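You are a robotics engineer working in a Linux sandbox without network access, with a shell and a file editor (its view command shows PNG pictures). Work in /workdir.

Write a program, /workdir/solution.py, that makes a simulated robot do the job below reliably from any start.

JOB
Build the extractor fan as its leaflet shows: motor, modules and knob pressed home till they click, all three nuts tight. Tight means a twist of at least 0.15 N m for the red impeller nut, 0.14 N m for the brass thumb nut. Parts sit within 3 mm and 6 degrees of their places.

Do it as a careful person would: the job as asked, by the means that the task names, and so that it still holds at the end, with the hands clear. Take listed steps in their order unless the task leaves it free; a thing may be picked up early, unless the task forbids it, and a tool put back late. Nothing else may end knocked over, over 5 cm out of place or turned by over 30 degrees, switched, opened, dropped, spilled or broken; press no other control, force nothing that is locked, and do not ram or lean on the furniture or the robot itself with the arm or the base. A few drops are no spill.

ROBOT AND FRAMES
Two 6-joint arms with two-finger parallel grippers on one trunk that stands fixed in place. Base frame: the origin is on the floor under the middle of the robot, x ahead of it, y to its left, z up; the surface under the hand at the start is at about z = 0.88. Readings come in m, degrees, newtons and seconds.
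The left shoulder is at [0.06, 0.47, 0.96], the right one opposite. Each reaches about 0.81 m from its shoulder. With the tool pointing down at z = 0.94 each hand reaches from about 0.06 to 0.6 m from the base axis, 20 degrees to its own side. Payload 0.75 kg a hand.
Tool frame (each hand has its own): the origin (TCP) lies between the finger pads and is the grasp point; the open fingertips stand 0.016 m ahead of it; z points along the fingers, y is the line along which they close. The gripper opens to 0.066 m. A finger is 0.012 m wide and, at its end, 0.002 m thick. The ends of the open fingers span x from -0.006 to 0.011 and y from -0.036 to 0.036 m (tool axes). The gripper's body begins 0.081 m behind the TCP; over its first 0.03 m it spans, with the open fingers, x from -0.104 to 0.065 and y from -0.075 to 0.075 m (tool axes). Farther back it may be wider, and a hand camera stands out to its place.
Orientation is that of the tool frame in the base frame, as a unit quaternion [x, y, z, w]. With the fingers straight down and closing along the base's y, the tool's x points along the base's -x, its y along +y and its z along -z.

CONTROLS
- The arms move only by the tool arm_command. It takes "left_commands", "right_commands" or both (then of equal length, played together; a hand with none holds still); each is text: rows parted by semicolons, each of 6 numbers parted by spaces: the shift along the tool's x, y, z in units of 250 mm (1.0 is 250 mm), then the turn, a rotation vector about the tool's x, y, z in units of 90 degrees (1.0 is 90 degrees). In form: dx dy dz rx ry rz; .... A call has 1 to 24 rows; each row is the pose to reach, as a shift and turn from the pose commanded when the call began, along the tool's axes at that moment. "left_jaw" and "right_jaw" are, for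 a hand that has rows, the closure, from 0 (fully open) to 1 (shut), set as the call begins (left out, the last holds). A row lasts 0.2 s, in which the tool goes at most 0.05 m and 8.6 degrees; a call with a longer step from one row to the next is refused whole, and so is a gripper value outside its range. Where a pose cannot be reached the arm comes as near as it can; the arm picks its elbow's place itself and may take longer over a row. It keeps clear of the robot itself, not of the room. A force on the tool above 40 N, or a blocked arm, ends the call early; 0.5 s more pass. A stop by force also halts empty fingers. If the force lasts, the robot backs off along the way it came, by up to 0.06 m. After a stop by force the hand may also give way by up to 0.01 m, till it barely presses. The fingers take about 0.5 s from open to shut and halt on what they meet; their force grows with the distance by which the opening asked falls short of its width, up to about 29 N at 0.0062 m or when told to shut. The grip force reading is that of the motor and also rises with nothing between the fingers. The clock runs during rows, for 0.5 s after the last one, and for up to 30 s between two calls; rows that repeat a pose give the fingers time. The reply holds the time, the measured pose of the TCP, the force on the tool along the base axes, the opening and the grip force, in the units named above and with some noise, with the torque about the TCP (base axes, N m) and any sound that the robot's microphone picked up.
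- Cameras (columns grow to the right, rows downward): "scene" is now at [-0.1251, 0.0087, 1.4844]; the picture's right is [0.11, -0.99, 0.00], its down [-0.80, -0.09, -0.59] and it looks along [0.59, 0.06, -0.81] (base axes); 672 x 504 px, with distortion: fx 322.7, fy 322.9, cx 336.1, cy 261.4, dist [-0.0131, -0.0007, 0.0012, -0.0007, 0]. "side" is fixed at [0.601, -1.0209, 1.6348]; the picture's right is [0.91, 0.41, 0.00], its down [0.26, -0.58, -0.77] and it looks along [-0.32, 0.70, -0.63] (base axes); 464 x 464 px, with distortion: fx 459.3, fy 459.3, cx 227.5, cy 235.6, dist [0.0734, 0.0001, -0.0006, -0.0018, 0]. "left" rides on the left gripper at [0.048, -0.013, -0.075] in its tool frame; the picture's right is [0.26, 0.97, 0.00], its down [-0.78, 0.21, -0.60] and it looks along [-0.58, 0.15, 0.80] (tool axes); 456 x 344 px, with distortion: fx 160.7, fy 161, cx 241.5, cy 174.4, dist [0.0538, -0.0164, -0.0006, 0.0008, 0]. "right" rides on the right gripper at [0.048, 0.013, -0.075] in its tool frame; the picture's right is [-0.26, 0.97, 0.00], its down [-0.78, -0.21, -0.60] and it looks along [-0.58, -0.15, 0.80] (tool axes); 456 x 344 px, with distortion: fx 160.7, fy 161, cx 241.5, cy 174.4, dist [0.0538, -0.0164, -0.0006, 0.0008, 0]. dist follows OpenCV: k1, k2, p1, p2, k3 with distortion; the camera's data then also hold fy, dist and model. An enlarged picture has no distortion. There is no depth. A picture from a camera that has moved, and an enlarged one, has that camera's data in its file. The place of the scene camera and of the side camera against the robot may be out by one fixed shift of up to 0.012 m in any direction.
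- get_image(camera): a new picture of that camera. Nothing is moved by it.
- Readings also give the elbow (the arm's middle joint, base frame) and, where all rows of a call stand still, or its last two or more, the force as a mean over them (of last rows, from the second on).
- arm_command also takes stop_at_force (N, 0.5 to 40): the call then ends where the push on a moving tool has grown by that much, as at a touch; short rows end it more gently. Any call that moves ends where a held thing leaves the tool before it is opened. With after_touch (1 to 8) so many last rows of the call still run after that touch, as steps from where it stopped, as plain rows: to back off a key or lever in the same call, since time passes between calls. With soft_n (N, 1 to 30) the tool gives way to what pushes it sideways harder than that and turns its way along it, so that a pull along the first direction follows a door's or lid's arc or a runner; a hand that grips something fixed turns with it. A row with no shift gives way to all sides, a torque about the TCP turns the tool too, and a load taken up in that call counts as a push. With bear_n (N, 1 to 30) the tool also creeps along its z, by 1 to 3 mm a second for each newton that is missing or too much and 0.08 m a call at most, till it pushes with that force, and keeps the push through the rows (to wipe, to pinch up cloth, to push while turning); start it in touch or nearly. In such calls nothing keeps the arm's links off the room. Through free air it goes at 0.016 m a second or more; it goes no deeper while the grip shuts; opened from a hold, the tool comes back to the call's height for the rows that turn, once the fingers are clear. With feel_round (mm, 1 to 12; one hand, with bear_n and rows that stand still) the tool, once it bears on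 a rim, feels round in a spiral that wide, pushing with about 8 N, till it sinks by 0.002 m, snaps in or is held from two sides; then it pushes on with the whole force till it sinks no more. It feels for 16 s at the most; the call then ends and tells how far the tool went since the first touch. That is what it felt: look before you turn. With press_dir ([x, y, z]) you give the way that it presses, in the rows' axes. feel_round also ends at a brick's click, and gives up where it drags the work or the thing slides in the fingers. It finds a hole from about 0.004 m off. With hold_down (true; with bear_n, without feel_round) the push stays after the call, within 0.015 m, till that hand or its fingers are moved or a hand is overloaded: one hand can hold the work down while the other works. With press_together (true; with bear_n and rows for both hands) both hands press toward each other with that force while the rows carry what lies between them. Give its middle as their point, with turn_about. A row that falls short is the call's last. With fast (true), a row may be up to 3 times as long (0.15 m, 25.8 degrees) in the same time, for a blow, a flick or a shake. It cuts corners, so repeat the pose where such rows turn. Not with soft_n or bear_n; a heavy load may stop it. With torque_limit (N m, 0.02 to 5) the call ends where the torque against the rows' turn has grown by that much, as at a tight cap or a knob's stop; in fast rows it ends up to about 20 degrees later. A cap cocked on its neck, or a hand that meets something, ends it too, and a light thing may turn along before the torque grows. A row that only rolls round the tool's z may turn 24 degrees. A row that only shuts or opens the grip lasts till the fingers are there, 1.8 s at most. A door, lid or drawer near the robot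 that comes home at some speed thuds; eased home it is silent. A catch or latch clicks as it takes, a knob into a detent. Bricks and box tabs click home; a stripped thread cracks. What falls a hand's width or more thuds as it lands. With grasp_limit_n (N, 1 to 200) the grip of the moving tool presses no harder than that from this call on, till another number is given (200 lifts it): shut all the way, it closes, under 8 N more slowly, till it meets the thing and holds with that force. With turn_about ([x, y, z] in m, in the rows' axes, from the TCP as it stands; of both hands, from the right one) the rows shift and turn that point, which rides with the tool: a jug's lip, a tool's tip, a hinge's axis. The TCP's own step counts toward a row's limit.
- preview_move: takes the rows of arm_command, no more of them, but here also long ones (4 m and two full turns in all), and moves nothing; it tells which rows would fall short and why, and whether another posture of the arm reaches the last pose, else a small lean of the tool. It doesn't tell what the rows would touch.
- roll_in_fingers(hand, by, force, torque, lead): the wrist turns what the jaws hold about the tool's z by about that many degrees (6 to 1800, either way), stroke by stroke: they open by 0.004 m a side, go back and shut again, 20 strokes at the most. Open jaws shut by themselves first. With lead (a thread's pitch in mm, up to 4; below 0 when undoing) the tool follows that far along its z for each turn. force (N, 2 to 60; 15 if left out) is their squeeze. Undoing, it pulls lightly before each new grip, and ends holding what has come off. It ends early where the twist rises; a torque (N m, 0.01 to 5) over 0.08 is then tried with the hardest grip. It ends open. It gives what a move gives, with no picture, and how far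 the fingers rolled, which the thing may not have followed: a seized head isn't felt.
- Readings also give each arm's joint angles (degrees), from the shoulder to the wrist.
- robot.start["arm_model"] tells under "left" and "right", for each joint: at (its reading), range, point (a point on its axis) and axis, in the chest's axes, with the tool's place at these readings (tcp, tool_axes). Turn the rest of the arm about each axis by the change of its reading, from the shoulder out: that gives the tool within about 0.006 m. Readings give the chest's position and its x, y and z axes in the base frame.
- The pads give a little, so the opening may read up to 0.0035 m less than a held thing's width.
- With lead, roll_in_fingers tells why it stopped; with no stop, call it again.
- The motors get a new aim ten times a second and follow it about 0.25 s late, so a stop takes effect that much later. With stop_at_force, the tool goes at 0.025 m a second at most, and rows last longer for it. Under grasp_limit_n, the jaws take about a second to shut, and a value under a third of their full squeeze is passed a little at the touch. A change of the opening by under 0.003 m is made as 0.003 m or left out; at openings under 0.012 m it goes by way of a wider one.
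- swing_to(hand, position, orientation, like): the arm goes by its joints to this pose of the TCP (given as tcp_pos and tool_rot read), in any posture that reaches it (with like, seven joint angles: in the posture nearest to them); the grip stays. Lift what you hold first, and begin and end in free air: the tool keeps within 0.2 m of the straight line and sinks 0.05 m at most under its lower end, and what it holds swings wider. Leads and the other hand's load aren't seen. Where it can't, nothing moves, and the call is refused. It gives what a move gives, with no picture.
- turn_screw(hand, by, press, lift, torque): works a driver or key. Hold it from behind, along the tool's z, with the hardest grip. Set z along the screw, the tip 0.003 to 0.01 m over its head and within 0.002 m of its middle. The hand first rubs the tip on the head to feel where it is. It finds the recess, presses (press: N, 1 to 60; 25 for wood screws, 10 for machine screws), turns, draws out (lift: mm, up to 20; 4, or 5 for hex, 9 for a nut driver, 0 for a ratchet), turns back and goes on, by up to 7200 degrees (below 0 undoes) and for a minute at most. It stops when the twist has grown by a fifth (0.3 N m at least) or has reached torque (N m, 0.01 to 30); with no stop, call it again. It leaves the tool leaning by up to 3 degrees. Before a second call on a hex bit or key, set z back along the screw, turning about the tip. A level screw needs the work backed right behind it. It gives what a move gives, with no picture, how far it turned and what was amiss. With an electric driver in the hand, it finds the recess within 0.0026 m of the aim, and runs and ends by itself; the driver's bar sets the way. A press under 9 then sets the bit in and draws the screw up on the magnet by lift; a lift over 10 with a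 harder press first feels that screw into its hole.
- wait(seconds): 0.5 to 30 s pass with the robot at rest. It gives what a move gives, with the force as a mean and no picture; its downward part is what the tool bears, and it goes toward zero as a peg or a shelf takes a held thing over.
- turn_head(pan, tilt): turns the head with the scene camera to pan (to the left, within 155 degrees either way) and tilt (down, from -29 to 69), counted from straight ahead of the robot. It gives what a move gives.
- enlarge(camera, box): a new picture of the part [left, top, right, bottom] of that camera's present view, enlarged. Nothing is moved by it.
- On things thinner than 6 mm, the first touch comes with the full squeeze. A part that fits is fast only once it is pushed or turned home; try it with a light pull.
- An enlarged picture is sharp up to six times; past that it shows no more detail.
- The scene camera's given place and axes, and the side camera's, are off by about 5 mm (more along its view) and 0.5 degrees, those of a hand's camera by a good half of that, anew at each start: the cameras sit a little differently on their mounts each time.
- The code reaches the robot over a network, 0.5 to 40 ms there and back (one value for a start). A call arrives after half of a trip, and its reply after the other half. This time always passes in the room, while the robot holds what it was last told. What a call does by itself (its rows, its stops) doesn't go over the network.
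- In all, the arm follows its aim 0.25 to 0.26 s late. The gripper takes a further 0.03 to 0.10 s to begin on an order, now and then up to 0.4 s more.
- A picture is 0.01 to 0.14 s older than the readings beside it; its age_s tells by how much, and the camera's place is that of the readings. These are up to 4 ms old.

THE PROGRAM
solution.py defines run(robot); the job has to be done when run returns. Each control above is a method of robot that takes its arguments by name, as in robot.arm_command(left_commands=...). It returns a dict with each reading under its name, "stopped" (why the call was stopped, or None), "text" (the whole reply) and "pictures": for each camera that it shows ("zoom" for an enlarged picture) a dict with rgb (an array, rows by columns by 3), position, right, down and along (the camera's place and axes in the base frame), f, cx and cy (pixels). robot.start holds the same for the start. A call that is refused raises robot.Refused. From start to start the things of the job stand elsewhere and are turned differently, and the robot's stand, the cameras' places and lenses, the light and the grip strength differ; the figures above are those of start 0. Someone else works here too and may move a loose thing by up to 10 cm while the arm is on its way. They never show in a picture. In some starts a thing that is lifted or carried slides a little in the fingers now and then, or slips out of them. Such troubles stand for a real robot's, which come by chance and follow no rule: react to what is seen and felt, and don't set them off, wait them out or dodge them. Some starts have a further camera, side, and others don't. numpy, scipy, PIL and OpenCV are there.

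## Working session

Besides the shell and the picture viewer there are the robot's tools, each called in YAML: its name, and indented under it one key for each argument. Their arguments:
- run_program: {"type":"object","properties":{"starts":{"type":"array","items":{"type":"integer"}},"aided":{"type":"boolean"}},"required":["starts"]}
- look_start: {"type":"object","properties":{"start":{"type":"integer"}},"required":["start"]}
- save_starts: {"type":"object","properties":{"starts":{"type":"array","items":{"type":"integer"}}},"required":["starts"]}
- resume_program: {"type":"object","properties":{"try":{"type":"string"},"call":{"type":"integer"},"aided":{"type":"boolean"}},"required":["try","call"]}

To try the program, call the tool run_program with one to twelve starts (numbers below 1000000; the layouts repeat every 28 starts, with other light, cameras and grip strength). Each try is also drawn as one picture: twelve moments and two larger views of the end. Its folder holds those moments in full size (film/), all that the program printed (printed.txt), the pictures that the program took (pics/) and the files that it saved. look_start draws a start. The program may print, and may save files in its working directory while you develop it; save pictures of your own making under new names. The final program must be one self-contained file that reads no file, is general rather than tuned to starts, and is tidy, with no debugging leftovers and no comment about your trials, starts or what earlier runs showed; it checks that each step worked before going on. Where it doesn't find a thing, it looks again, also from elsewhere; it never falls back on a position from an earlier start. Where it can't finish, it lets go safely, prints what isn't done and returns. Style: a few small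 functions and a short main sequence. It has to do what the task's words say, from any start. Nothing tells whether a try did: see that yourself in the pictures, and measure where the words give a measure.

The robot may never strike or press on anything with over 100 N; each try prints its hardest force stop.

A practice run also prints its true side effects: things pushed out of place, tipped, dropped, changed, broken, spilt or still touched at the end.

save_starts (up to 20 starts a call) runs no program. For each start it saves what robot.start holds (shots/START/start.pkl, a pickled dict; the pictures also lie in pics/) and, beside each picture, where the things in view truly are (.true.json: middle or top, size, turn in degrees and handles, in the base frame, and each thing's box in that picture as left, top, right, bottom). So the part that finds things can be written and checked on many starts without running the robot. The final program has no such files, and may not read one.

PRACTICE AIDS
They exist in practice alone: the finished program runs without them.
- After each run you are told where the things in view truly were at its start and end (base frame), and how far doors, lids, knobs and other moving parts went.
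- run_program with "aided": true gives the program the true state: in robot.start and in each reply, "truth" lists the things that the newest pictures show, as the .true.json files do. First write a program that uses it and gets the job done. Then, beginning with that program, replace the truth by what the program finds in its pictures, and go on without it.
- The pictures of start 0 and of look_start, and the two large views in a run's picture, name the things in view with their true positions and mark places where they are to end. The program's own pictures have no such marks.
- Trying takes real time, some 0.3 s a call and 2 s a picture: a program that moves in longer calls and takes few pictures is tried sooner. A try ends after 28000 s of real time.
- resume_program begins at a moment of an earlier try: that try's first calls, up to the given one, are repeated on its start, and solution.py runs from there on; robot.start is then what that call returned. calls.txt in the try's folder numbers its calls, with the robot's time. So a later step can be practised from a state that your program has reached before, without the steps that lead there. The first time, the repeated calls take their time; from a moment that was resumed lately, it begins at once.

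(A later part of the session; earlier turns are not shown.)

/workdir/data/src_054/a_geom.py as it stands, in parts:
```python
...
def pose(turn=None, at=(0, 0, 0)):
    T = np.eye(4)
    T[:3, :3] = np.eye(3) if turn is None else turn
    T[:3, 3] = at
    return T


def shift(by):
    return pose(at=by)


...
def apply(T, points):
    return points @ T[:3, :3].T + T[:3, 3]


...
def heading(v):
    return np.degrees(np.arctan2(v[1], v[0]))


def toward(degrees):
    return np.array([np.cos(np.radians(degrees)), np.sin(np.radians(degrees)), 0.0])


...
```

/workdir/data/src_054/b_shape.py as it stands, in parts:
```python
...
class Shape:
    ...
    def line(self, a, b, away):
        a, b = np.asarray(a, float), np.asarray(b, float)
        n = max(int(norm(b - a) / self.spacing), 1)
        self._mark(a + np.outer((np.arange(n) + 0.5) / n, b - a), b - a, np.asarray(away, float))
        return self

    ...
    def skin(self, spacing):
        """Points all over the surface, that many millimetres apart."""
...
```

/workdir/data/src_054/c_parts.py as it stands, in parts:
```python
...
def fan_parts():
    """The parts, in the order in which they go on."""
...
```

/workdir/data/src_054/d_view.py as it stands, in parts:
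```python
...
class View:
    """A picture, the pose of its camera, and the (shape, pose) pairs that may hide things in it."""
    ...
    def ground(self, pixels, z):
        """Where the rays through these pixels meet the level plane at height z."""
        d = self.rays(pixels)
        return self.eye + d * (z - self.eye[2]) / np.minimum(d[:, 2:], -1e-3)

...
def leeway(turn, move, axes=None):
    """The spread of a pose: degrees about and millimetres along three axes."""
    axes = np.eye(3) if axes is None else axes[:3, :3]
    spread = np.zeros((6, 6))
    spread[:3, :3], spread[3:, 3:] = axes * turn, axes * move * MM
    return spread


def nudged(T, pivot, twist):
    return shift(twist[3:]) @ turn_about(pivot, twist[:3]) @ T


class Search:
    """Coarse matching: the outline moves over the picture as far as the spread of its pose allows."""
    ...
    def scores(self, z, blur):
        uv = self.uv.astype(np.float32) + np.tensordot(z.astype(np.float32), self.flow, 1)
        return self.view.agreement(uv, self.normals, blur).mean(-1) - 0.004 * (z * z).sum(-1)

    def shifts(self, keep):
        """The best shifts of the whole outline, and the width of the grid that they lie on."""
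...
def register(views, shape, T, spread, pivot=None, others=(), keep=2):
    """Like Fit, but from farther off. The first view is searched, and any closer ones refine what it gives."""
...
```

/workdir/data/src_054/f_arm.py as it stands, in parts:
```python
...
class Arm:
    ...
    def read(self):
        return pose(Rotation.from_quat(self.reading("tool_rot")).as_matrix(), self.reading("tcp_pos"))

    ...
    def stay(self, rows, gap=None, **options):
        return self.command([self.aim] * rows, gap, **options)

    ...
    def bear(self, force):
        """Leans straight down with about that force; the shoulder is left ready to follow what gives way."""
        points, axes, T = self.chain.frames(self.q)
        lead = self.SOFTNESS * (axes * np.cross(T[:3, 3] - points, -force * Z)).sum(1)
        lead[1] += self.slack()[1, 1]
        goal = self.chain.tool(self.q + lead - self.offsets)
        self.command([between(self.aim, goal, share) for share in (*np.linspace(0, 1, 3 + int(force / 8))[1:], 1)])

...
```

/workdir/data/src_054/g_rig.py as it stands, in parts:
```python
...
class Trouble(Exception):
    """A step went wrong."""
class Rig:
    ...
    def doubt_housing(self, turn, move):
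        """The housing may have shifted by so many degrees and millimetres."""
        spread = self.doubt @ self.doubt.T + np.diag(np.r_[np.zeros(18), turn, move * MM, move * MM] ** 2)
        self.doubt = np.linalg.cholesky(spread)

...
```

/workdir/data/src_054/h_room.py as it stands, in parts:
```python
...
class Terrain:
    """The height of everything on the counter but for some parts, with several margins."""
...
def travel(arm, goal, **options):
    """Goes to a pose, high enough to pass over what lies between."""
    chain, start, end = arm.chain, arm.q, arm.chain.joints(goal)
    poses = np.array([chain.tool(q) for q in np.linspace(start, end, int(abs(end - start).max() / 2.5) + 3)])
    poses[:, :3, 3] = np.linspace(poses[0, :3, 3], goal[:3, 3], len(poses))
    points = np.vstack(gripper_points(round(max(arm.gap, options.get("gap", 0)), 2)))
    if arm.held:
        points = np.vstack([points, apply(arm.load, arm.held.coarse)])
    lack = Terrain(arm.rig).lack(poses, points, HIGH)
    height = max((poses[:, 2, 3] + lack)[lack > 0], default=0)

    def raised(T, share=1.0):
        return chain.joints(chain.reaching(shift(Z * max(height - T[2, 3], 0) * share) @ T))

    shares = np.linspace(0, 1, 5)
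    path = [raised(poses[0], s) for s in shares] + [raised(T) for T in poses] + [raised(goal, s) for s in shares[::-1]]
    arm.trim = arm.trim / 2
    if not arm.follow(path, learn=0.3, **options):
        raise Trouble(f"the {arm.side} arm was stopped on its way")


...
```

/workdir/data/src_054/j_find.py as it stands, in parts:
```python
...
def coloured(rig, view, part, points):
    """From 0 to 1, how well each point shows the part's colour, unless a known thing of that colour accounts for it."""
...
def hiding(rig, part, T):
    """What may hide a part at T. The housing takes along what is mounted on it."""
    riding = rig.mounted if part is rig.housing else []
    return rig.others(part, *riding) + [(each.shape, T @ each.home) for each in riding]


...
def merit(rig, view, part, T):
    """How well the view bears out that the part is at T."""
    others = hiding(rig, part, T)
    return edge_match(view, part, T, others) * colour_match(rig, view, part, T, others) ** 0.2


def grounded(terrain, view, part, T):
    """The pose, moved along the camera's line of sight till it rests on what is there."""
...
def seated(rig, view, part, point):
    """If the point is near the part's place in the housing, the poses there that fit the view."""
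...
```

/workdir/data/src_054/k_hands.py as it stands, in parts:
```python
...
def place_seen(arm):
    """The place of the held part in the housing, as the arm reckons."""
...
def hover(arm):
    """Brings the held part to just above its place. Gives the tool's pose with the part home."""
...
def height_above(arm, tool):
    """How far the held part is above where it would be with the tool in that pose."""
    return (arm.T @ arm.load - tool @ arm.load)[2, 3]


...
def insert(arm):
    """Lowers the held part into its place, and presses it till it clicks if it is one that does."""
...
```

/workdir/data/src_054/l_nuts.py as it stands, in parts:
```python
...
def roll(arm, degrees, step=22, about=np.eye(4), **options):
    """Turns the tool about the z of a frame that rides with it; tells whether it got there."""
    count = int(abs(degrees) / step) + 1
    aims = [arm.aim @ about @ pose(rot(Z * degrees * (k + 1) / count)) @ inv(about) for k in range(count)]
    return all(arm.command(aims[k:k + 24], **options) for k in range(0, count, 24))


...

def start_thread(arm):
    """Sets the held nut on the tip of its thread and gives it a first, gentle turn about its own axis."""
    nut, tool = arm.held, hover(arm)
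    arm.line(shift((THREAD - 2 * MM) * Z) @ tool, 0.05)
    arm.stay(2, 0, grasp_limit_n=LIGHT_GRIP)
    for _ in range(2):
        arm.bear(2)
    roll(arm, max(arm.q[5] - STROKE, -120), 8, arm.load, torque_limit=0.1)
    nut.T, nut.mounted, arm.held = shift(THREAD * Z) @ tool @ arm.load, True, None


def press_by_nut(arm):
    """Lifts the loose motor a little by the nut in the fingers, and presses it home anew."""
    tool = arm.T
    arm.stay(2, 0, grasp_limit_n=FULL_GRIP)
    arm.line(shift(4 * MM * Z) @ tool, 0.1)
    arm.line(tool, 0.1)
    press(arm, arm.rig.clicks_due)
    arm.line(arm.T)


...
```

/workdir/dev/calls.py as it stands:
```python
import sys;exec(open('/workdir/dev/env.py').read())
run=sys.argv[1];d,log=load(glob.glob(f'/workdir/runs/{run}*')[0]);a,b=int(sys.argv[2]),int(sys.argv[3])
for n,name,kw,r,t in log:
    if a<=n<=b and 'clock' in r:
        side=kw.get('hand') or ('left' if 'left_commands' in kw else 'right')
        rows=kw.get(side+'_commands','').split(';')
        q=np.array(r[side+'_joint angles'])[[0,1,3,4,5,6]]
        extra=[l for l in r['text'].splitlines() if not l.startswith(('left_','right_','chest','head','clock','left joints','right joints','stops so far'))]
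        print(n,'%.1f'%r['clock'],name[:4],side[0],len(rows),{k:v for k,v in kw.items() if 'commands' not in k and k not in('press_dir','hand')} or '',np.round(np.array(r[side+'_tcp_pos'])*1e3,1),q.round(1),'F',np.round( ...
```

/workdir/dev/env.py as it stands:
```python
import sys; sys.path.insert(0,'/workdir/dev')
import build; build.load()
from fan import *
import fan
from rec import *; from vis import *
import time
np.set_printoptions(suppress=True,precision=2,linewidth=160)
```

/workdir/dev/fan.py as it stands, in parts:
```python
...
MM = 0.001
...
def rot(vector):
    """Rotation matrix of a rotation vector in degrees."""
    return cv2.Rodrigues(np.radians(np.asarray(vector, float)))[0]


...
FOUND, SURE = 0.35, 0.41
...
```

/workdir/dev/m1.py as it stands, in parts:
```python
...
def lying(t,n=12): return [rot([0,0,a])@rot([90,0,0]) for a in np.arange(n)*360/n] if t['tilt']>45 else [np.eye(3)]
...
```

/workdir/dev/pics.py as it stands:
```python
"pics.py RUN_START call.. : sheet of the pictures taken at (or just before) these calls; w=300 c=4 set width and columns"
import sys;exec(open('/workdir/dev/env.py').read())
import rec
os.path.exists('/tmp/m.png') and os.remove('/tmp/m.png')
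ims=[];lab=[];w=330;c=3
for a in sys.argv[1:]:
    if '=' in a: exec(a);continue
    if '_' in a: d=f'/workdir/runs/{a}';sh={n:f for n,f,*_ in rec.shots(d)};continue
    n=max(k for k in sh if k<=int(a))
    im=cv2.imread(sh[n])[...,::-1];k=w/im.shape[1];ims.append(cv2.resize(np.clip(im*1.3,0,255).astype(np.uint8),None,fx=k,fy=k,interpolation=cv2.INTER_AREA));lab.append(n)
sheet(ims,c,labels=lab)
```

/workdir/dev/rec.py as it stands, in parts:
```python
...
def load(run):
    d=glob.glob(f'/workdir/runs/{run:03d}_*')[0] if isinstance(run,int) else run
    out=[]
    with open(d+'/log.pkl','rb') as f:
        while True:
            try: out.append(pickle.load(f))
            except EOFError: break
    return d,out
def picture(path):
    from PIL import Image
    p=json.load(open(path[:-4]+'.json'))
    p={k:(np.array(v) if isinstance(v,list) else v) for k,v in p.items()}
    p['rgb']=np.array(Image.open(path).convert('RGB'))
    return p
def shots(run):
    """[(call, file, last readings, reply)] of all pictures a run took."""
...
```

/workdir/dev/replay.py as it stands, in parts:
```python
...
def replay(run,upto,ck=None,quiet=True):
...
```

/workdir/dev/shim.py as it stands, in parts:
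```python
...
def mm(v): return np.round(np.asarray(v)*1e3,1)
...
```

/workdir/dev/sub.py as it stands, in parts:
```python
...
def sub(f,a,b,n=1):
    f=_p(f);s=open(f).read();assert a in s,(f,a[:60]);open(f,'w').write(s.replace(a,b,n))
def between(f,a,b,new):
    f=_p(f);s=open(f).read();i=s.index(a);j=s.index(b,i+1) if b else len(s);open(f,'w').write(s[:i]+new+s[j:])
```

View /tmp/m.png

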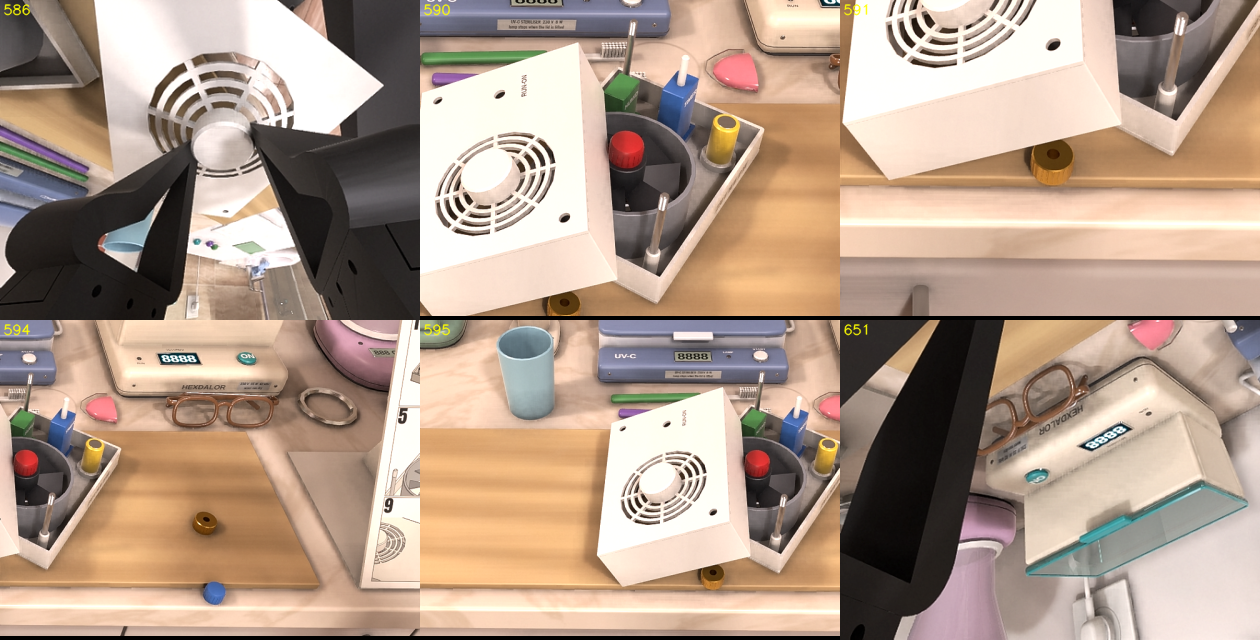

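```bash
cd /workdir && sed -n '/#716/,/#772/p' runs/054_start84/log.txt | grep -v "rec cover 0.[01]" | cut -c1-200 | head -60; python dev/calls.py 054_start84 738 762 | cut -c1-260
```

```text
#716 922 build_on DONE brass nut real 1719 cpu 124
   housing None 0.54 n=1087 [-0.7  1.5 -0.4] mm [0.  0.  0.1] deg
#721 930 look_from_above right at [ 269 -198  895] q [ 52.  -1. 107.   0.  74.   0.]
   rec brass nut 0.54
#722 930 inspect brass nut [ 267 -197  896] up [-0.   -0.01  1.  ] v0.0 m0 [0.54 0.54]
#722 930 plan brass nut: right lean 12 h 8 q [ 48.  -2. 124.  10.  49. 135.] stop [248.3  93.2 888.5]
#722 930 plan_slide brass nut: right lean -12 [-0.  0.  0.] mm [ 0.  0. 40.] deg
   housing right 0.76 n=688 [-0.   0.1 -0.6] mm [-0.   0.1 -0. ] deg
   settle [-0.3  1.7 -0.5] in 1
   housing right 0.71 n=626 [-0.6 -0.  -0.2] mm [ 0.   0.2 -0. ] deg
   settle [-0.1  0.3  1.3] in 1
#728 939 take_hold gap 36.4
   housing right 0.76 n=683 [-0.6  0.3 -0.2] mm [-0.   0.2  0.5] deg
#734 949 slide [-0.9 -0.6  0. ] mm [ 0.   0.  -0.3] deg
#734 949 plan brass nut: right lean 0 h 8 q [ 53.   4. 115.  -0.  60.  -4.] stop False
#734 949 plan brass nut: right lean 0 h 8 q [ 53.   4. 115.  -0.  60.  -4.] stop False
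#736 952 look_at r brass nut 0.61 c0.70 n=144 at [ 267.2 -197.4  897.6] up [-0.01 -0.    1.  ]
   settle [1.3 0.5 2.5] in 1
#738 954 look_at r brass nut 0.65 c0.68 n=141 at [ 267.4 -197.3  896.9] up [-0.02 -0.    1.  ]
   settle [0.7 0.5 0.5] in 1
#740 957 take_hold gap 20.4
#743 959 look_in_hand 0.85 n=86 gap 20.4 [-0.5  0.2 -1. ] mm [ 0.4 -0.1  0. ] deg
#745 962 look_in_hand 0.76 n=86 gap 20.4 [-0.4  0.2 -1.1] mm [ 0.5 -0.1  0. ] deg
   housing right 0.64 n=788 [-1.7  1.2  0.1] mm [0.2 0.2 0. ] deg
#746 962 place_seen 0.64 [ 2.2 -1.7 30.5] mm [-0.6 -0.6  0. ] deg
   settle [-1.4 -0.4 -2.7] in 1
#748 964 look_in_hand 0.73 n=86 gap 20.4 [-0.4  0.2 -1.2] mm [ 0.6 -0.1  0. ] deg
   housing right 0.66 n=730 [-1.1  0.9 -0.2] mm [0.2 0.3 0. ] deg
#749 964 place_seen 0.66 [-0.7 -1.3 21.4] mm [-0.4 -0.4 -0. ] deg
   settle [-1.2  0.4 -0.3] in 1
#756   > ['heard: thud']
   housing right 0.76 n=397 [-0.2  0.5  0.7] mm [ 0.  -0.1  0.2] deg
#762 982 TROUBLE regrip the brass nut is not on its thread 0.11
PRINT the brass nut is not on its thread; trying again
   housing None 0.55 n=1227 [ 0.4 -0.3 -0.8] mm [ 0.   0.  -0.1] deg
#769 995 look_from_above right at [240 -35 981] q [68.  7. 82. -0. 76. 30.]
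   housing right 0.66 n=901 [-0.8  1.  -0. ] mm [ 0.3  0.1 -0.1] deg
   rec brass nut 0.05
#771 995 TROUBLE inspect the brass nut is not to be seen 0.18
PRINT the brass nut is not to be seen; trying again
   housing None 0.54 n=1265 [ 0.5  0.3 -0.8] mm [0.  0.  0.1] deg
   rec brass nut 0.18
   rec brass nut 0.18
#781 1002 locate False brass nut none
#782 1008 look_from_above right at [453 -95 901] q [32. 29. 58. 19. 86. 78.]
   rec brass nut 0.16
   rec brass nut 0.18
   rec brass nut 0.32
   rec brass nut 0.15
   rec brass nut 0.12
   rec brass nut 0.13
#789 1008 locate False brass nut none
#791 1020 look_from_above left at [371  27 901] q [-41.   9.  97. -30.  53.  58.]
   rec brass nut 0.20
   rec brass nut 0.17
   rec brass nut 0.14
   rec brass nut 0.14
#796 1020 locate False brass nut none
#797 1025 look_from_above left at [274 175 901] q [-37.  -6. 107. -21.  75.  52.]
#798 1025 locate False brass nut none
739 955.2 arm_ r 4  [ 268.8 -195.   911.6] [ 53.9   3.7 115.   -2.1  60.5  -5.2] F [1. 1. 6.] M [-0.34  0.35 -0.01] g38.6 
740 957.0 arm_ r 5 {'grasp_limit_n': 200, 'right_jaw': 1.0} [ 268.8 -195.   911.3] [ 53.9   3.8 115.   -2.1  60.5  -5.2] F [-2. -3.  5.] M [ 0.1  -0.04  0.  ] g20.4 
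741 958.3 arm_ r 4  [ 267.9 -196.1  924.5] [ 53.9   2.5 113.8  -2.   63.1  -5.1] F [  1.  -0. -10.] M [ 0.32 -0.29  0.05] g20.4 
742 959.2 arm_ r 2  [ 266.1 -198.3  942.2] [ 53.9   0.8 112.2  -2.   66.8  -5.1] F [  0.  -0. -10.] M [ 0.28 -0.31  0.04] g20.4 
744 961.7 arm_ r 8  [ 240.6  -35.6 1020.9] [68.1 23.  65.6 -1.7 91.9 -4.5] F [ -7. -18.  -8.] M [ 0.42 -0.07 -0.04] g20.4 
747 963.7 arm_ r 5  [ 239.1  -33.3 1011.7] [68.4 23.  67.3 -1.6 89.8 -4.5] F [ 9. 22.  5.] M [-0.39  0.11  0.02] g20.4 
750 965.2 arm_ r 2  [ 239.3  -32.7 1007. ] [68.4 22.9 68.3 -1.6 88.5 -4.5] F [ 7. 20.  4.] M [-0.39  0.07 -0.04] g20.4 
751 967.7 arm_ r 10  [ 239.4  -31.6 1003.2] [68.4 22.3 70.  -1.4 86.4 -4.5] F [ 4. 13. 12.] M [-0.56  0.15 -0.05] g20.4 
752 968.6 arm_ r 2 {'grasp_limit_n': 9, 'right_jaw': 1.0} [ 239.5  -31.5 1003. ] [68.2 22.2 70.2 -1.1 86.1 -4.8] F [ 5. 14. 12.] M [-0.52  0.13 -0.06] g20.7 
753 969.8 arm_ r 3  [ 239.4  -31.3 1003. ] [68.3 22.2 70.2 -1.4 86.  -4.7] F [-2. -8.  2.] M [0.24 0.02 0.04] g20.7 
754 970.9 arm_ r 3  [ 239.4  -31.3 1003. ] [68.3 22.2 70.2 -1.4 86.  -4.7] F [-3. -8.  2.] M [0.13 0.04 0.02] g20.7 
755 974.7 arm_ r 16 {'torque_limit': 0.1} [ 241.9  -32.1 1002.8] [ 67.9  22.6  69.6  -1.1  86.6 114.5] F [ -5. -15.  -2.] M [ 0.39 -0.28  0.08] g20.7 
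756 976.0 arm_ r 3 {'right_jaw': 0.5151515151515151} [ 240.5  -31.4 1001. ] [ 67.9  22.8  69.6  -0.5  86.6 114.6] F [-3. -8. -1.] M [ 0.3  -0.24 -0.02] g31.9 ['heard: thud']
757 976.9 arm_ r 2  [241.3 -32.3 999.2] [ 67.9  22.8  69.9  -0.9  86.4 114.7] F [2. 2. 6.] M [-0.38  0.2   0.  ] g31.9 
758 977.9 arm_ r 2  [241.  -32.6 995.9] [ 67.9  23.   70.4  -0.9  86.1 114.7] F [-1. -2.  2.] M [ 0.12 -0.05  0.01] g31.9 
759 978.8 arm_ r 2  [239.9 -34.  996.3] [ 67.9  23.   70.3  -0.8  86.7 114.7] F [-2. -3.  0.] M [-0.33  0.13 -0.03] g31.9 
760 982.1 arm_ r 13  [240.4 -33.1 997.9] [  67.9   23.    70.    -0.8   86.6 -151.7] F [ -6. -12.  -5.] M [ 0.4  -0.1  -0.03] g31.9 
```

```bash
cd /workdir && python dev/pics.py w=420 c=3 054_start84 745 746 748 749 761 762; sed -n '/DONE cover/,/#716/p' runs/054_start84/log.txt | grep -E "place_seen|settle|regrip|look_in_hand|housing right" | cut -c1-150 | head -24
```

```text
   settle [-0.   1.  -1.2] in 1
   settle [-0.5 -1.1 -0.9] in 3
#596 747 look_in_hand 0.80 n=89 gap 20.7 [0.8 0.1 0.6] mm [ 0.1 -0.   0. ] deg
#598 750 look_in_hand 0.79 n=91 gap 20.7 [0.7 0.2 0.7] mm [ 0.1 -0.1  0. ] deg
   housing right 0.64 n=616 [ 0.4 -1.  -0.7] mm [-0.1 -0.   0.1] deg
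#599 750 place_seen 0.64 [-0.  -1.3 32.1] mm [-0.4 -0.   0. ] deg
   settle [ 0.5 -0.   2.2] in 1
#601 751 look_in_hand 0.78 n=89 gap 20.7 [0.7 0.2 0.7] mm [ 0.1 -0.   0. ] deg
   housing right 0.69 n=587 [ 0.1 -1.  -1. ] mm [-0.1  0.  -0.1] deg
#602 751 place_seen 0.69 [-0.2  1.  26.6] mm [-0.2  0.1 -0. ] deg
   settle [ 0.7 -0.1  0.4] in 1
   housing right 0.72 n=696 [ 0.8 -0.8 -1. ] mm [ 0.  -0.2  0. ] deg
#621 779 regrip h 6.0 sc 0.67 gap 21.0 clicks 4 
   housing right 0.72 n=679 [ 0.7 -0.  -1.1] mm [ 0.  -0.2 -0.1] deg
#633 797 regrip h 5.4 sc 0.68 gap 21.0 clicks 4 
   housing right 0.72 n=700 [ 0.7  0.2 -1.1] mm [ 0.  -0.2  0.3] deg
#644 814 regrip h 4.5 sc 0.71 gap 21.0 clicks 4 
   housing right 0.73 n=670 [ 0.7  0.1 -1. ] mm [ 0.  -0.2 -0.2] deg
#653 828 regrip h 3.6 sc 0.71 gap 21.0 clicks 4 
   housing right 0.72 n=688 [ 0.8  0.1 -1. ] mm [ 0.  -0.2  0. ] deg
#663 843 regrip h 2.8 sc 0.70 gap 21.0 clicks 4 
   housing right 0.73 n=683 [ 0.7  0.1 -0.8] mm [ 0.  -0.2 -0. ] deg
#673 858 regrip h 1.8 sc 0.74 gap 21.0 clicks 4 
   housing right 0.73 n=673 [ 0.6  0.4 -1.1] mm [ 0.  -0.2 -0.1] deg
```

View /tmp/m.png

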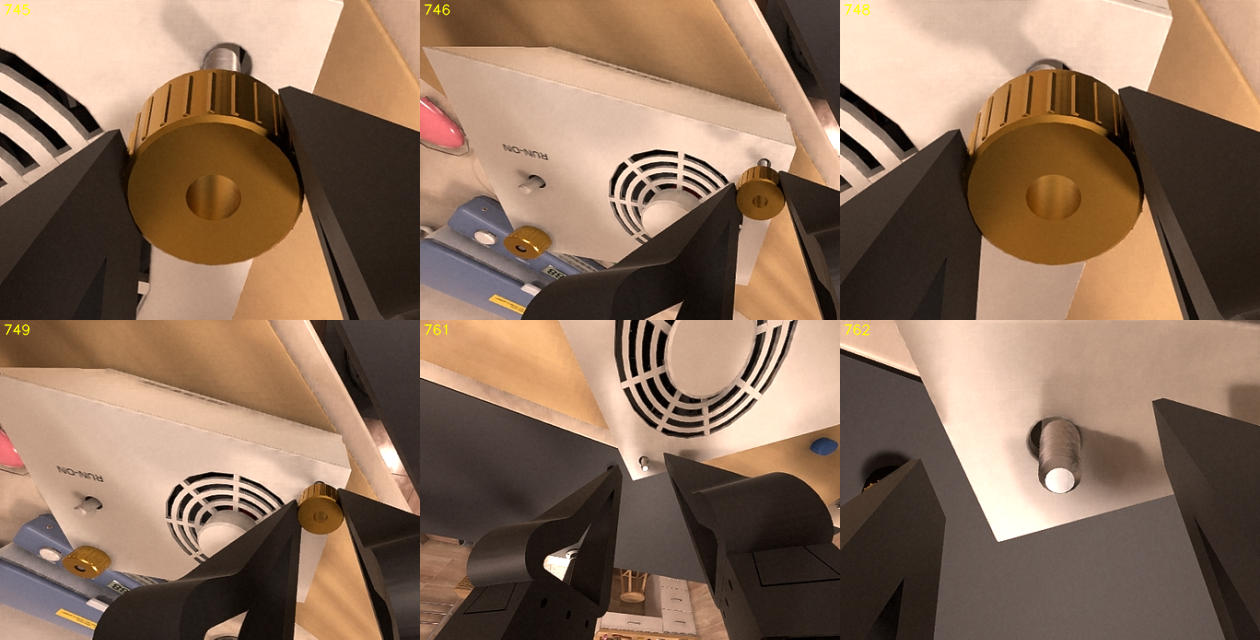

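```bash
cd /workdir && cat dev/calls.py | head -30; cat > dev/t_nuts.py <<'E'
import glob,pickle,numpy as np,sys
sys.path.insert(0,'/workdir/dev')
import rec
for d in sorted(glob.glob('/workdir/runs/0[345]*_start*')):
    if d.split('/')[-1][:3]<'038':continue
    try: _,log=rec.load(d.split('/')[-1])
    except Exception as e: continue
    out=[]
    for i,(n,nm,k,r,t) in enumerate(log):
        if k and k.get('grasp_limit_n')==9:
            s='left' if 'left_commands' in k else 'right'
            z=lambda j: log[j][3][s+'_tcp_pos'][2]*1e3
            j=i-2
            while log[j][1]!='arm_command': j-=1
            g=log[i][3][s+'_finger_gap']*1e3
            out.append('%s %.1f %.1f %.1f'%('R' if g>21.7 else 'B',z(j)-z(i-1),z(j)-z(i+2),z(j)-z(i+3)))
    print(d.split('/')[-1],' | '.join(out))
E
python dev/t_nuts.py
```

```text
import sys;exec(open('/workdir/dev/env.py').read())
run=sys.argv[1];d,log=load(glob.glob(f'/workdir/runs/{run}*')[0]);a,b=int(sys.argv[2]),int(sys.argv[3])
for n,name,kw,r,t in log:
    if a<=n<=b and 'clock' in r:
        side=kw.get('hand') or ('left' if 'left_commands' in kw else 'right')
        rows=kw.get(side+'_commands','').split(';')
        q=np.array(r[side+'_joint angles'])[[0,1,3,4,5,6]]
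        extra=[l for l in r['text'].splitlines() if not l.startswith(('left_','right_','chest','head','clock','left joints','right joints','stops so far'))]
        print(n,'%.1f'%r['clock'],name[:4],side[0],len(rows),{k:v for k,v in kw.items() if 'commands' not in k and k not in('press_dir','hand')} or '',np.round(np.array(r[side+'_tcp_pos'])*1e3,1),q.round(1),'F',np.round(r[side+'_wrist_force']),'M',np.array(r[side+'_moment']),'g%.1f'%(r[side+'_finger_gap']*1e3),str(extra or '')[:300])
```

```bash
cd /workdir && sed -i "s#rec.load(d.split('/')\[-1\])#rec.load(d)#" dev/t_nuts.py && python dev/t_nuts.py
```

```text
038_start1 
038_start12 
038_start5 
038_start9 
039_start0 
039_start10 
039_start2 
039_start3 
039_start4 
039_start6 
039_start7 
039_start8 
040_start2 
041_start2 
042_start2 
043_start0 
044_start1 R 5.2 5.2 5.6 | B 11.0 11.6 12.0 | B 8.5 8.7 9.2
044_start11 R 5.0 5.0 5.4 | B 5.8 8.8 9.0 | B 5.1 9.9 10.3
044_start13 
044_start2 R 5.8 6.2 7.4 | B 8.5 8.8 8.9 | B 8.8 8.8 9.9
044_start30 R 6.9 7.3 7.8 | B 6.3 6.7 8.2 | B 10.1 10.2 10.8
044_start37 R 4.7 4.6 5.3 | B 7.8 7.7 8.5 | B 8.3 10.3 10.8
044_start39 R 7.4 7.5 7.9 | B 5.9 10.6 12.6 | B 6.2 9.0 10.0
044_start9 R 6.4 6.4 7.3 | B 10.8 10.9 11.2 | B 7.6 10.6 13.3
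045_start14 R 7.0 7.5 9.4 | B 3.2 8.0 11.8 | B 12.4 12.7 13.9
045_start15 
045_start16 
045_start17 
045_start18 R 6.4 6.5 6.7 | B 11.1 12.5 13.0 | B 8.7 10.5 11.2
045_start19 R 8.9 8.7 9.8 | B 9.2 9.1 10.4 | B 4.1 8.6 10.3
045_start20 
045_start69 R 6.0 6.0 8.1 | B 6.0 10.5 11.0 | B 5.4 5.8 13.1
048_start21 R 2.8 2.7 3.2 | B 7.4 9.7 10.1 | B 7.4 8.3 9.5
048_start22 R 4.6 4.6 12.1
048_start23 R 5.0 4.9 6.0 | B 5.2 6.8 14.2 | B 5.4 10.6 12.7
048_start24 R 6.8 7.1 7.5 | B 9.8 10.1 11.4 | B 6.9 11.5 13.5
048_start25 R 6.1 6.0 6.7 | B 9.8 9.9 10.3 | B 10.5 11.7 12.5
048_start26 R 4.7 4.8 6.6 | B 9.6 9.3 9.8 | B 10.8 10.8 11.0
048_start27 R 6.7 7.9 8.3 | B 7.8 8.1 10.0 | B 9.8 10.0 13.5
048_start44 R 8.4 8.5 8.5 | B 5.0 10.0 10.3 | B 8.5 8.6 12.9
049_start20 
049_start22 
049_start25 
050_start43 
050_start45 
050_start48 
050_start49 
050_start50 
050_start53 
050_start56 
050_start58 
050_start60 
050_start63 
051_start71 R 6.4 7.4 8.7 | B 9.1 9.1 9.6 | B 11.1 11.1 12.9
051_start73 R 6.1 5.8 6.4
051_start76 
051_start77 R 5.6 5.4 7.4 | B 7.4 9.0 9.6 | B 8.8 8.7 9.4
051_start78 R 5.6 5.8 6.6 | B 7.4 7.5 7.7 | B 10.1 11.2 11.5
051_start81 R 5.2 5.1 5.3 | B 10.2 10.2 10.9 | B 6.7 10.8 11.5
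051_start86 R 3.2 3.4 4.7 | B 10.5 10.7 11.6 | B 9.5 9.5 10.4
051_start88 R 4.5 4.5 6.2 | B 10.7 10.5 11.5 | B 7.5 7.4 8.8
052_start76 
053_start76 
054_start101 R 6.5 6.2 6.9
054_start104 R 7.8 8.2 8.5 | B 11.5 11.5 12.4 | B 6.6 9.3 10.2
054_start84 R 4.8 4.8 5.3 | B 11.0 11.0 11.5 | B 3.8 4.0 4.2
054_start85 R 6.7 8.3 8.7 | B 10.8 11.2 11.6 | B 11.2 11.2 11.2
054_start87 R 6.3 6.5 8.2 | B 3.9 9.3 12.7 | B 8.6 8.9 11.9
054_start89 R 5.5 5.6 7.2 | B 8.3 8.9 11.3 | B 11.4 11.9 12.5
054_start90 R 6.3 6.3 6.8
054_start91 R 7.1 6.9 7.4 | B 9.0 9.1 9.5 | B 9.6 9.6 11.5
054_start94 R 7.3 8.5 9.1 | B 9.5 11.1 12.0 | B 8.6 8.6 10.5
054_start97 R 6.8 6.8 7.3 | B 7.9 7.9 8.3 | B 4.6 9.0 10.1
```

```bash
cd /workdir && for f in $(grep -l "held thing left" runs/*/log.txt); do r=$(basename $(dirname $f)); for n in $(grep "held thing left" $f | sed 's/^#\([0-9]*\).*/\1/'); do echo "== $r $n"; python dev/calls.py $r $((n-2)) $n | cut -c1-105; sed -n "/^#$n  /,\$p" $f | grep -E "locate|inspect|look_at " | head -2 | cut -c1-150; done; done
```

```text
== 032_start5 560
== 038_start5 484
482 618.6 arm_ l 5 {'grasp_limit_n': 200, 'left_jaw': 1.0} [319.9 334.3 960. ] [ 25.8  -9.3 120.1   2.8  
483 619.7 arm_ l 3  [317.7 335.1 971.3] [ 25.8 -10.1 118.6   2.8  71.5  16.2] F [  1.  -0. -12.] M [-0.2 
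484 621.4 arm_ l 2  [317.  335.2 989.8] [ 25.9 -11.1 115.9   2.6  75.4  16.6] F [-3.  1. -1.] M [ 0.01 -0
#495 625 locate True cover [332 346 921] up [-0. -0.  1.] v0.0 err [1 2 0] t0
#497 631 inspect cover [330 347 921] up [-0.  0.  1.] v0.0 err [0 3 0] t0 m0 [('l', array([0.66, 0.66]))]
== 039_start3 818
816 1053.9 arm_ r 9  [ 305.   -12.2 1001. ] [59.8 33.5 52.2  5.2 93.   7. ] F [10. 15.  5.] M [-0.31  0.1
817 1054.9 arm_ r 2 {'grasp_limit_n': 5, 'right_jaw': 1.0} [ 305.   -12.2 1001. ] [59.8 33.5 52.2  5.2 93
818 1059.4 arm_ r 16 {'torque_limit': 0.1} [ 302.8  -13.2 1005. ] [ 60.3  33.4  51.5   4.6  94.1 127.2] F
#931 1220 inspect knob [ 261 -261  889] up [0.   0.02 1.  ] v0.8 err [-2 -3  2] t0 m0 [('r', array([0.52, 0.56]))]
#933 1223 look_at r knob 0.72 c0.43 n=106 at [ 262.1 -262.2  888. ] up [-0.  0.  1.]
== 044_start2 613
611 771.4 arm_ r 2  [ 330.1 -331.2  937.8] [ 35.3  -1.  116.6 -13.   72.  -52.2] F [  0.   1. -11.] M [ 0
613 773.8 arm_ r 9  [ 340.4 -169.   939.5] [ 53.6  16.4  92.6 -14.   76.4 -65. ] F [1. 2. 2.] M [ 0.   -0
#622 778 locate True brass nut [ 331 -250  896] up [0.   0.01 1.  ] v0.0 err [-4  2  2] t0
#624 782 inspect brass nut [ 330 -249  896] up [-0.  0.  1.] v0.0 err [-5  3  2] t0 m0 [('r', array([0.65, 0.63]))]
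== 044_start37 136
134 149.2 arm_ r 2  [ 388.2 -215.1  943.6] [ 35.7   8.9 101.9   5.1  60.8 -27.5] F [ -1.  -0. -10.] M [ 0
136 151.1 arm_ r 9  [ 403.3 -162.3  985.1] [ 40.8  14.8  85.3   2.6  70.9 -16.1] F [8. 8. 4.] M [-0.2   0
#152 155 locate True motor [ 381 -208  919] up [ 0. -0.  1.] v0.0 err [0 7 0] t0
#154 162 inspect motor [ 381 -207  921] up [0. 0. 1.] v0.0 err [0 8 1] t0 m0 [('r', array([0.5, 0.5]))]
== 048_start23 145
143 127.1 arm_ r 2  [ 318.3 -291.5  961.8] [ 30.8  20.6  90.1   6.4 109.4 155.8] F [  2.  -1. -10.] M [ 0
145 129.3 arm_ r 19  [ 314.4 -290.7  979.6] [ 34.9  18.7  89.    0.5 111.9 132.1] F [-0. -0.  1.] M [-0.0
#162 135 locate True motor [ 325 -257  905] up [ 0.66  0.61 -0.44] v0.0
#164 143 inspect motor [ 325 -258  905] up [ 0.66  0.61 -0.44] v0.0 m0 [0.52 0.52]
== 048_start23 207
205 205.2 arm_ r 4  [ 341.  -287.6  918.5] [ 30.1   3.3 114.3   5.3  64.9   1.8] F [1. 0. 5.] M [-0.17  0
206 207.0 arm_ r 5 {'grasp_limit_n': 200, 'right_jaw': 1.0} [ 341.1 -287.4  917.8] [ 30.1   3.4 114.3   5
207 208.4 arm_ r 4  [ 339.9 -287.9  932.2] [ 30.    2.2 112.7   5.4  68.    1.6] F [-0. -0. -2.] M [ 0.14
#235 233 inspect impeller [ 437 -454  903] up [-0.  0.  1.] v0.0 m0 [0.53 0.53]
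#237 238 look_at r impeller 0.66 c0.53 n=348 at [ 438.1 -455.3  903.1] up [-0.01 -0.01  1.  ]
== 048_start26 919
917 1239.4 arm_ r 4  [ 473.5 -280.2  985.6] [  25.4   21.7   74.3   -1.7   86.8 -110.3] F [-4. -6.  9.] M
918 1240.7 arm_ r 4  [ 473.9 -282.2  984.9] [  25.3   21.8   74.4   -2.    86.8 -102.8] F [ 4. -4. 13.] M
919 1242.2 arm_ r 4  [ 473.1 -280.5  983.5] [ 25.3  21.9  74.4  -1.6  86.9 -95.9] F [-3. -1.  1.] M [ 0.1
#966 1302 locate True housing [ 422 -151  935] up [0. 0. 1.] v0.0
#970 1309 inspect brass nut [ 446 -237  976] up [-0.01 -0.01  1.  ] v0.0 m1 [0.57 0.56]
== 048_start26 996
994 1337.8 arm_ r 4  [ 448.  -255.2  984.4] [  29.7   19.3   78.3   -1.6   85.1 -102.2] F [-4. -6.  8.] M
995 1339.2 arm_ r 4  [ 448.3 -257.3  983.9] [ 29.6  19.3  78.3  -2.1  85.2 -94.1] F [-0. -7. 10.] M [ 0.3
996 1341.2 arm_ r 4  [ 448.6 -257.8  983.6] [ 29.5  19.2  78.6  -2.   84.9 -85.8] F [-6. -2. -3.] M [ 0.2
#1039 1397 locate True housing [ 414 -124  935] up [0. 0. 1.] v0.0
#1043 1403 inspect brass nut [ 433 -211  976] up [-0.01 -0.01  1.  ] v0.0 m1 [0.56 0.56]
== 054_start101 705
703 937.6 arm_ r 2  [376.4  71.8 971.6] [60.2 37.7 55.  -1.6 58.1  6.1] F [ -0.  -0. -10.] M [ 0.26 -0.21
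705 939.5 arm_ r 12  [ 378.4   60.1 1062.4] [59.4 36.7 39.7 -1.1 73.6  5.2] F [-14. -25. -12.] M [ 0.32 -
#720 945 locate False cover none
#724 965 locate False cover none
== 054_start85 605
603 759.1 arm_ r 2  [ 393.1 -482.5  943.1] [ -3.3  -0.4 113.6   2.   66.9   0.6] F [ 1. -0. -8.] M [ 0.04
605 761.7 arm_ r 10  [ 386.9 -377.6 1020.7] [ 14.7  -2.7 100.7   1.8  82.8   5. ] F [4. 2. 4.] M [-0.05  
#614 765 locate True brass nut [ 410 -493  896] up [-0.07  0.02  1.  ] v0.0
#616 770 inspect brass nut [ 412 -492  896] up [-0.01 -0.    1.  ] v0.0 m0 [0.59 0.59]
== 054_start85 626
624 781.4 arm_ r 2  [ 405.9 -495.9  943.5] [ -4.9   2.4 109.9   1.1  68.4  -1.2] F [ 0. -0. -9.] M [-0.1 
626 783.7 arm_ r 14  [ 405.9 -496.  1079.6] [-4.9 -1.6 88.2  1.  94.5 -1.2] F [-2. -1. -1.] M [ 0.08 -0.0
#635 787 locate True brass nut [ 408 -494  899] up [ 0.1  -1.    0.01] v0.0
#637 792 inspect brass nut [ 410 -492  900] up [ 0.1  -1.   -0.01] v0.0 m0 [0.6  0.57]
== 054_start90 155
153 158.6 arm_ r 5 {'grasp_limit_n': 200, 'right_jaw': 1.0} [ 353.6 -208.2  918.4] [ 41.3  12.6 101.4   1
154 159.9 arm_ r 4  [ 352.6 -209.   929.8] [ 41.4  11.9 100.    0.7  70.    0.8] F [  1.   0. -11.] M [ 0
155 161.6 arm_ r 2  [ 352.  -210.3  948.3] [41.4 10.5 98.1  0.5 73.3  0.8] F [6. 6. 2.] M [-0.27  0.21  0
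#181 187 inspect impeller [ 484 -330  904] up [-0.01  0.    1.  ] v0.0 m0 [0.57 0.57]
#183 191 look_at r impeller 0.67 c0.38 n=343 at [ 484.4 -330.9  903.4] up [-0.01 -0.    1.  ]
== 054_start90 587
585 758.7 arm_ r 2  [326.7  24.5 991.3] [60.9 37.3 47.7  2.2 85.2 -5.3] F [-13. -24.  -9.] M [ 0.24 -0.18
587 762.2 arm_ r 15  [ 396.6  -89.4 1074.1] [50.1 26.6 50.  -4.1 95.2 28.7] F [-2. -3. -2.] M [ 0.21 -0.1
#602 766 locate False cover none
#606 785 locate False cover none
```

```bash
cd /workdir && cat dev/sub.py && cat > /tmp/e1.py <<'E'
exec(open('/workdir/dev/sub.py').read())
between('l_nuts','def start_thread','def press_by_nut','''def start_thread(arm):
    """Sets the held nut on the tip of its thread and turns it gently about its own axis, till it has sunk on."""
    nut = arm.held
    for _ in range(6):
        tool = hover(arm)
        arm.line(shift((THREAD - 2 * MM) * Z) @ tool, 0.05)
        arm.stay(2, 0, grasp_limit_n=LIGHT_GRIP)
        for _ in range(2):
            arm.bear(2)
        roll(arm, max(arm.q[5] - STROKE, -120), 8, arm.load, torque_limit=0.1)
        if height_above(arm, tool) < THREAD + 2 * MM or height_above(arm, place_seen(arm) @ arm.grip.T) < THREAD + 3.5 * MM:
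            nut.T, nut.mounted, arm.held = shift(THREAD * Z) @ tool @ arm.load, True, None
            return
        arm.stay(2, 0, grasp_limit_n=FULL_GRIP)
        arm.line(shift((nut.depth + 12 * MM) * Z) @ tool)
        arm.rig.doubt_housing(1.5, 3)
    raise Trouble(f"the {nut.name} does not catch its thread")


''')
sub('h_room','''    """Goes to a pose, high enough to pass over what lies between."""''','''    """Goes to a pose, high enough to pass over what lies between. A load is kept low till it has to rise."""''')
sub('h_room','''    height = max((poses[:, 2, 3] + lack)[lack > 0], default=0)

    def raised(T, share=1.0):
        return chain.joints''','''    hurdles = (poses[:, :3, 3] + np.outer(lack, Z))[lack > 0]

    def raised(T, share=1.0):
        away = np.maximum(norm(hurdles[:, :2] - T[:2, 3], axis=1) - 0.04, 0) * bool(arm.held)
        height = max(hurdles[:, 2] - 0.7 * away, default=0)
        return chain.joints''')
E
python /tmp/e1.py && sed -n '/^def travel/,/^def folded/p' src/h_room.py; cat dev/h.py; cat dev/replay.py | head -40
```

```text
def _p(f): return f if f[0]=='/' else '/workdir/'+f if '.' in f else f'/workdir/src/{f}.py'
def sub(f,a,b,n=1):
    f=_p(f);s=open(f).read();assert a in s,(f,a[:60]);open(f,'w').write(s.replace(a,b,n))
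def between(f,a,b,new):
    f=_p(f);s=open(f).read();i=s.index(a);j=s.index(b,i+1) if b else len(s);open(f,'w').write(s[:i]+new+s[j:])
def travel(arm, goal, **options):
    """Goes to a pose, high enough to pass over what lies between. A load is kept low till it has to rise."""
    chain, start, end = arm.chain, arm.q, arm.chain.joints(goal)
    poses = np.array([chain.tool(q) for q in np.linspace(start, end, int(abs(end - start).max() / 2.5) + 3)])
    poses[:, :3, 3] = np.linspace(poses[0, :3, 3], goal[:3, 3], len(poses))
    points = np.vstack(gripper_points(round(max(arm.gap, options.get("gap", 0)), 2)))
    if arm.held:
        points = np.vstack([points, apply(arm.load, arm.held.coarse)])
    lack = Terrain(arm.rig).lack(poses, points, HIGH)
    hurdles = (poses[:, :3, 3] + np.outer(lack, Z))[lack > 0]

    def raised(T, share=1.0):
        away = np.maximum(norm(hurdles[:, :2] - T[:2, 3], axis=1) - 0.04, 0) * bool(arm.held)
        height = max(hurdles[:, 2] - 0.7 * away, default=0)
        return chain.joints(chain.reaching(shift(Z * max(height - T[2, 3], 0) * share) @ T))

    shares = np.linspace(0, 1, 5)
    path = [raised(poses[0], s) for s in shares] + [raised(T) for T in poses] + [raised(goal, s) for s in shares[::-1]]
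    arm.trim = arm.trim / 2
    if not arm.follow(path, learn=0.3, **options):
        raise Trouble(f"the {arm.side} arm was stopped on its way")


def folded(arm):
exec(open('/workdir/dev/env.py').read())
import shim
def load(f):
    class R: start=None
    reply=pickle.load(open(f,'rb')).reply;rig=shim.restore(R,f);rig.reply=reply;return rig
from shim import mm
"replay.py RUN_START [upto]: replays a recorded run offline with the present code (while the calls stay the same)"
import sys;exec(open('/workdir/dev/env.py').read())
import shim
class End(BaseException): pass
def replay(run,upto,ck=None,quiet=True):
    d=glob.glob(f'/workdir/runs/{run}')[0];r=shim.Replay(d)
    class R:
        Refused=r.Refused;start=r.start;_t0=time.time()
        n=property(lambda s:r.n)
        def __getattr__(s,name):
            def call(**k):
                if r.n>=upto: raise End
                return getattr(r,name)(**k)
            return call
    robot=R();shim.log=(lambda *a:0) if quiet else print
    if not hasattr(fan,'_traced'): shim.trace();fan._traced=1
    shim.save=lambda *a:0
    if ck:
        rig=shim.restore(robot,glob.glob(f'/workdir/runs/{ck}' if '/' in str(ck) else f'{d}/ck_{ck:04d}*')[0])
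        if '/' not in str(ck): r.n=ck;rig.base=0;rig.reply=[l[3] for l in r.log[:ck+1] if 'left_tcp_pos' in l[3]][-1]
    else: rig=Rig(robot)
    try:
        if not ck: fan.persist(rig,fan.get_ready)
        for p in rig.parts:
            if not p.done: fan.persist(rig,fan.build_on,p)
    except End: pass
    return rig
if __name__=='__main__': replay(sys.argv[1],int(sys.argv[2]),int(sys.argv[3]) if sys.argv[3:] else None,False)
```

```bash
cd /workdir && cat > /tmp/e2.py <<'E'
exec(open('/workdir/dev/sub.py').read())
between('c_parts','    def stances','    def resting','''    def stances(self):
        """The ways in which it may be turned: upright, propped on an edge or lying. A large part's first set is upright."""
        spins = range(0, 51, 13) if self.name == "impeller" else [0] if self.round else range(0, 360 // len(self.spins), 10)
        upright = [rot(Z * spin) for spin in spins]
        if self.radius < 0.02:
            tilts = ((32, 360, 36), (62, 360, 45), (90, 180, 20))
        elif self.radius < 0.03:
            tilts = ((35, 360, 45), (68, 360, 24), (90, 180, 15))
        elif self.fixing == "click":
            tilts = ((20, 360, 60), (90, 360, 15), (112, 360, 24))
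        else:
            leans = [rot(toward(a) * tilt) for tilt, step in ((14, 60), (28, 36)) for a in range(0, 360, step)]
            return upright, [lean @ turn for lean in leans for turn in upright]
        return [upright + [rot(Z * a) @ rot(X * tilt) @ rot(Z * spin) for tilt, end, step in tilts
                           for a in range(0, end, step) for spin in (0, 90)[:2 - self.round]]]

''')
between('j_find','def recognise','def mark_vote','''def standing(rig, view, part, point, stances):
    """The poses near a point that fit the view, for the likeliest of some stances."""
    terrain, guesses, found = Terrain(rig, part, *(each for each in rig.parts if part is rig.housing or not each.mounted)), [], []
    wide = leeway(0, np.array([1, 1, 0]) * min(0.3 * part.radius / MM, 25))
    for turn in stances:
        T = grounded(terrain, view, part, pose(turn, point - turn @ part.skin.mean(0)))
        search = Search(view, part.shape, T, wide, point, hiding(rig, part, T))
        if len(search.uv) > 10:
            z, step = search.shifts(1)
            T = nudged(T, point, wide @ (z[0] @ search.basis))
            guesses.append((search.scores(z, 0.6 * step + 0.4)[0] + coloured(rig, view, part, apply(T, part.coarse)).mean(), T))
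    for _, T in sorted(guesses, key=lambda guess: -guess[0])[:8]:
        tilt = 0 if part is rig.housing else 3 if part.radius > 0.05 and T[2, 2] > 0.99 else 8
        spread = leeway(np.array([tilt, tilt, 6]), np.array([2, 2, 0]) + 0.04 * part.radius / MM)
        for share in (1, 0.4):
            T = grounded(terrain, view, part, T)
            T = register([view], part.shape, T, spread * share, others=hiding(rig, part, T), keep=1).T
        found.append(T)
    return found


def recognise(rig, view, part, point):
    """The pose near a point that explains the view best, however the part stands or lies, after its merit."""
    found = [(0, None), *((merit(rig, view, part, T), T) for T in seated(rig, view, part, point))]
    for stances in part.stances():
        found += [(merit(rig, view, part, T), T) for T in standing(rig, view, part, point, stances)]
        best = max(found, key=lambda each: each[0])
        if best[0] > SURE or part is rig.housing:
            break
    return best


''')
E
cp -r src /tmp/src_before; python /tmp/e2.py; cat dev/env.py; python - <<'E'
exec(open('/workdir/dev/h.py').read())
for p in fan_parts(): print(p.name, round(p.radius,4), [len(s) for s in p.stances()], len(p.coarse))
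E
```

```text
import sys; sys.path.insert(0,'/workdir/dev')
import build; build.load()
from fan import *
import fan
from rec import *; from vis import *
import time
np.set_printoptions(suppress=True,precision=2,linewidth=160)
duct ring 0.0572 [1, 16] 361
motor 0.0376 [46] 181
impeller 0.0466 [4, 64] 315
red nut 0.0141 [28] 64
humidity module 0.0266 [88] 158
capacitor 0.0228 [36] 74
timer module 0.0453 [108] 259
cover 0.116 [36, 576] 1413
brass nut 0.0127 [28] 35
brass nut 0.0127 [28] 35
knob 0.0114 [28] 50
```

```bash
cd /workdir && cat > /tmp/t1.py <<'E'
exec(open('/workdir/dev/replay.py').read().split("if __name__")[0])
rig=replay('054_start90',597,551)
import rec
d=glob.glob('/workdir/runs/054_start90')[0]
pics={n:f for n,f,*_ in rec.shots(d)}
rig.cover.T=None
pickle.dump(rig.lenses['scene'].camera,open('/tmp/cam.pkl','wb'))
for n in (598,599,600,601,602):
    v=View(rec.picture(pics[n]),rig.lenses['scene'].camera);v.tint=rig.lenses['scene'].tint
    p=v.ground(v.size/2,BOARD+0.03)[0]
    t=time.time();m,T=fan.recognise(rig,v,rig.cover,p)
    print(n,shim.mm(p),round(m,2),shim.mm(apply(T,rig.cover.middle)),T[:3,2],heading(T[:3,0]).round(),round(time.time()-t))
E
python /tmp/t1.py 2>&1 | tail -8
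```

```text
the right arm was stopped on its way; trying again
598 [490.1 -33.9 919. ] 0.19 [384.  -38.7 972.4] [-0.01  0.09  1.  ] -3.0 14
599 [ 320.8 -468.9  919. ] 0.2 [ 367.5 -522.2  947.1] [0.25 0.38 0.89] 159.0 15
600 [689.  371.5 919. ] 0.16 [586.8 410.7 949.2] [0.52 0.18 0.83] -125.0 14
601 [308.9 351.2 919. ] 0.22 [417.6 447.4 901.1] [-0.01 -0.06  1.  ] 93.0 15
602 [517.7 357.1 919. ] 0.22 [483.3 425.2 893.6] [0.01 0.01 1.  ] -179.0 14
```

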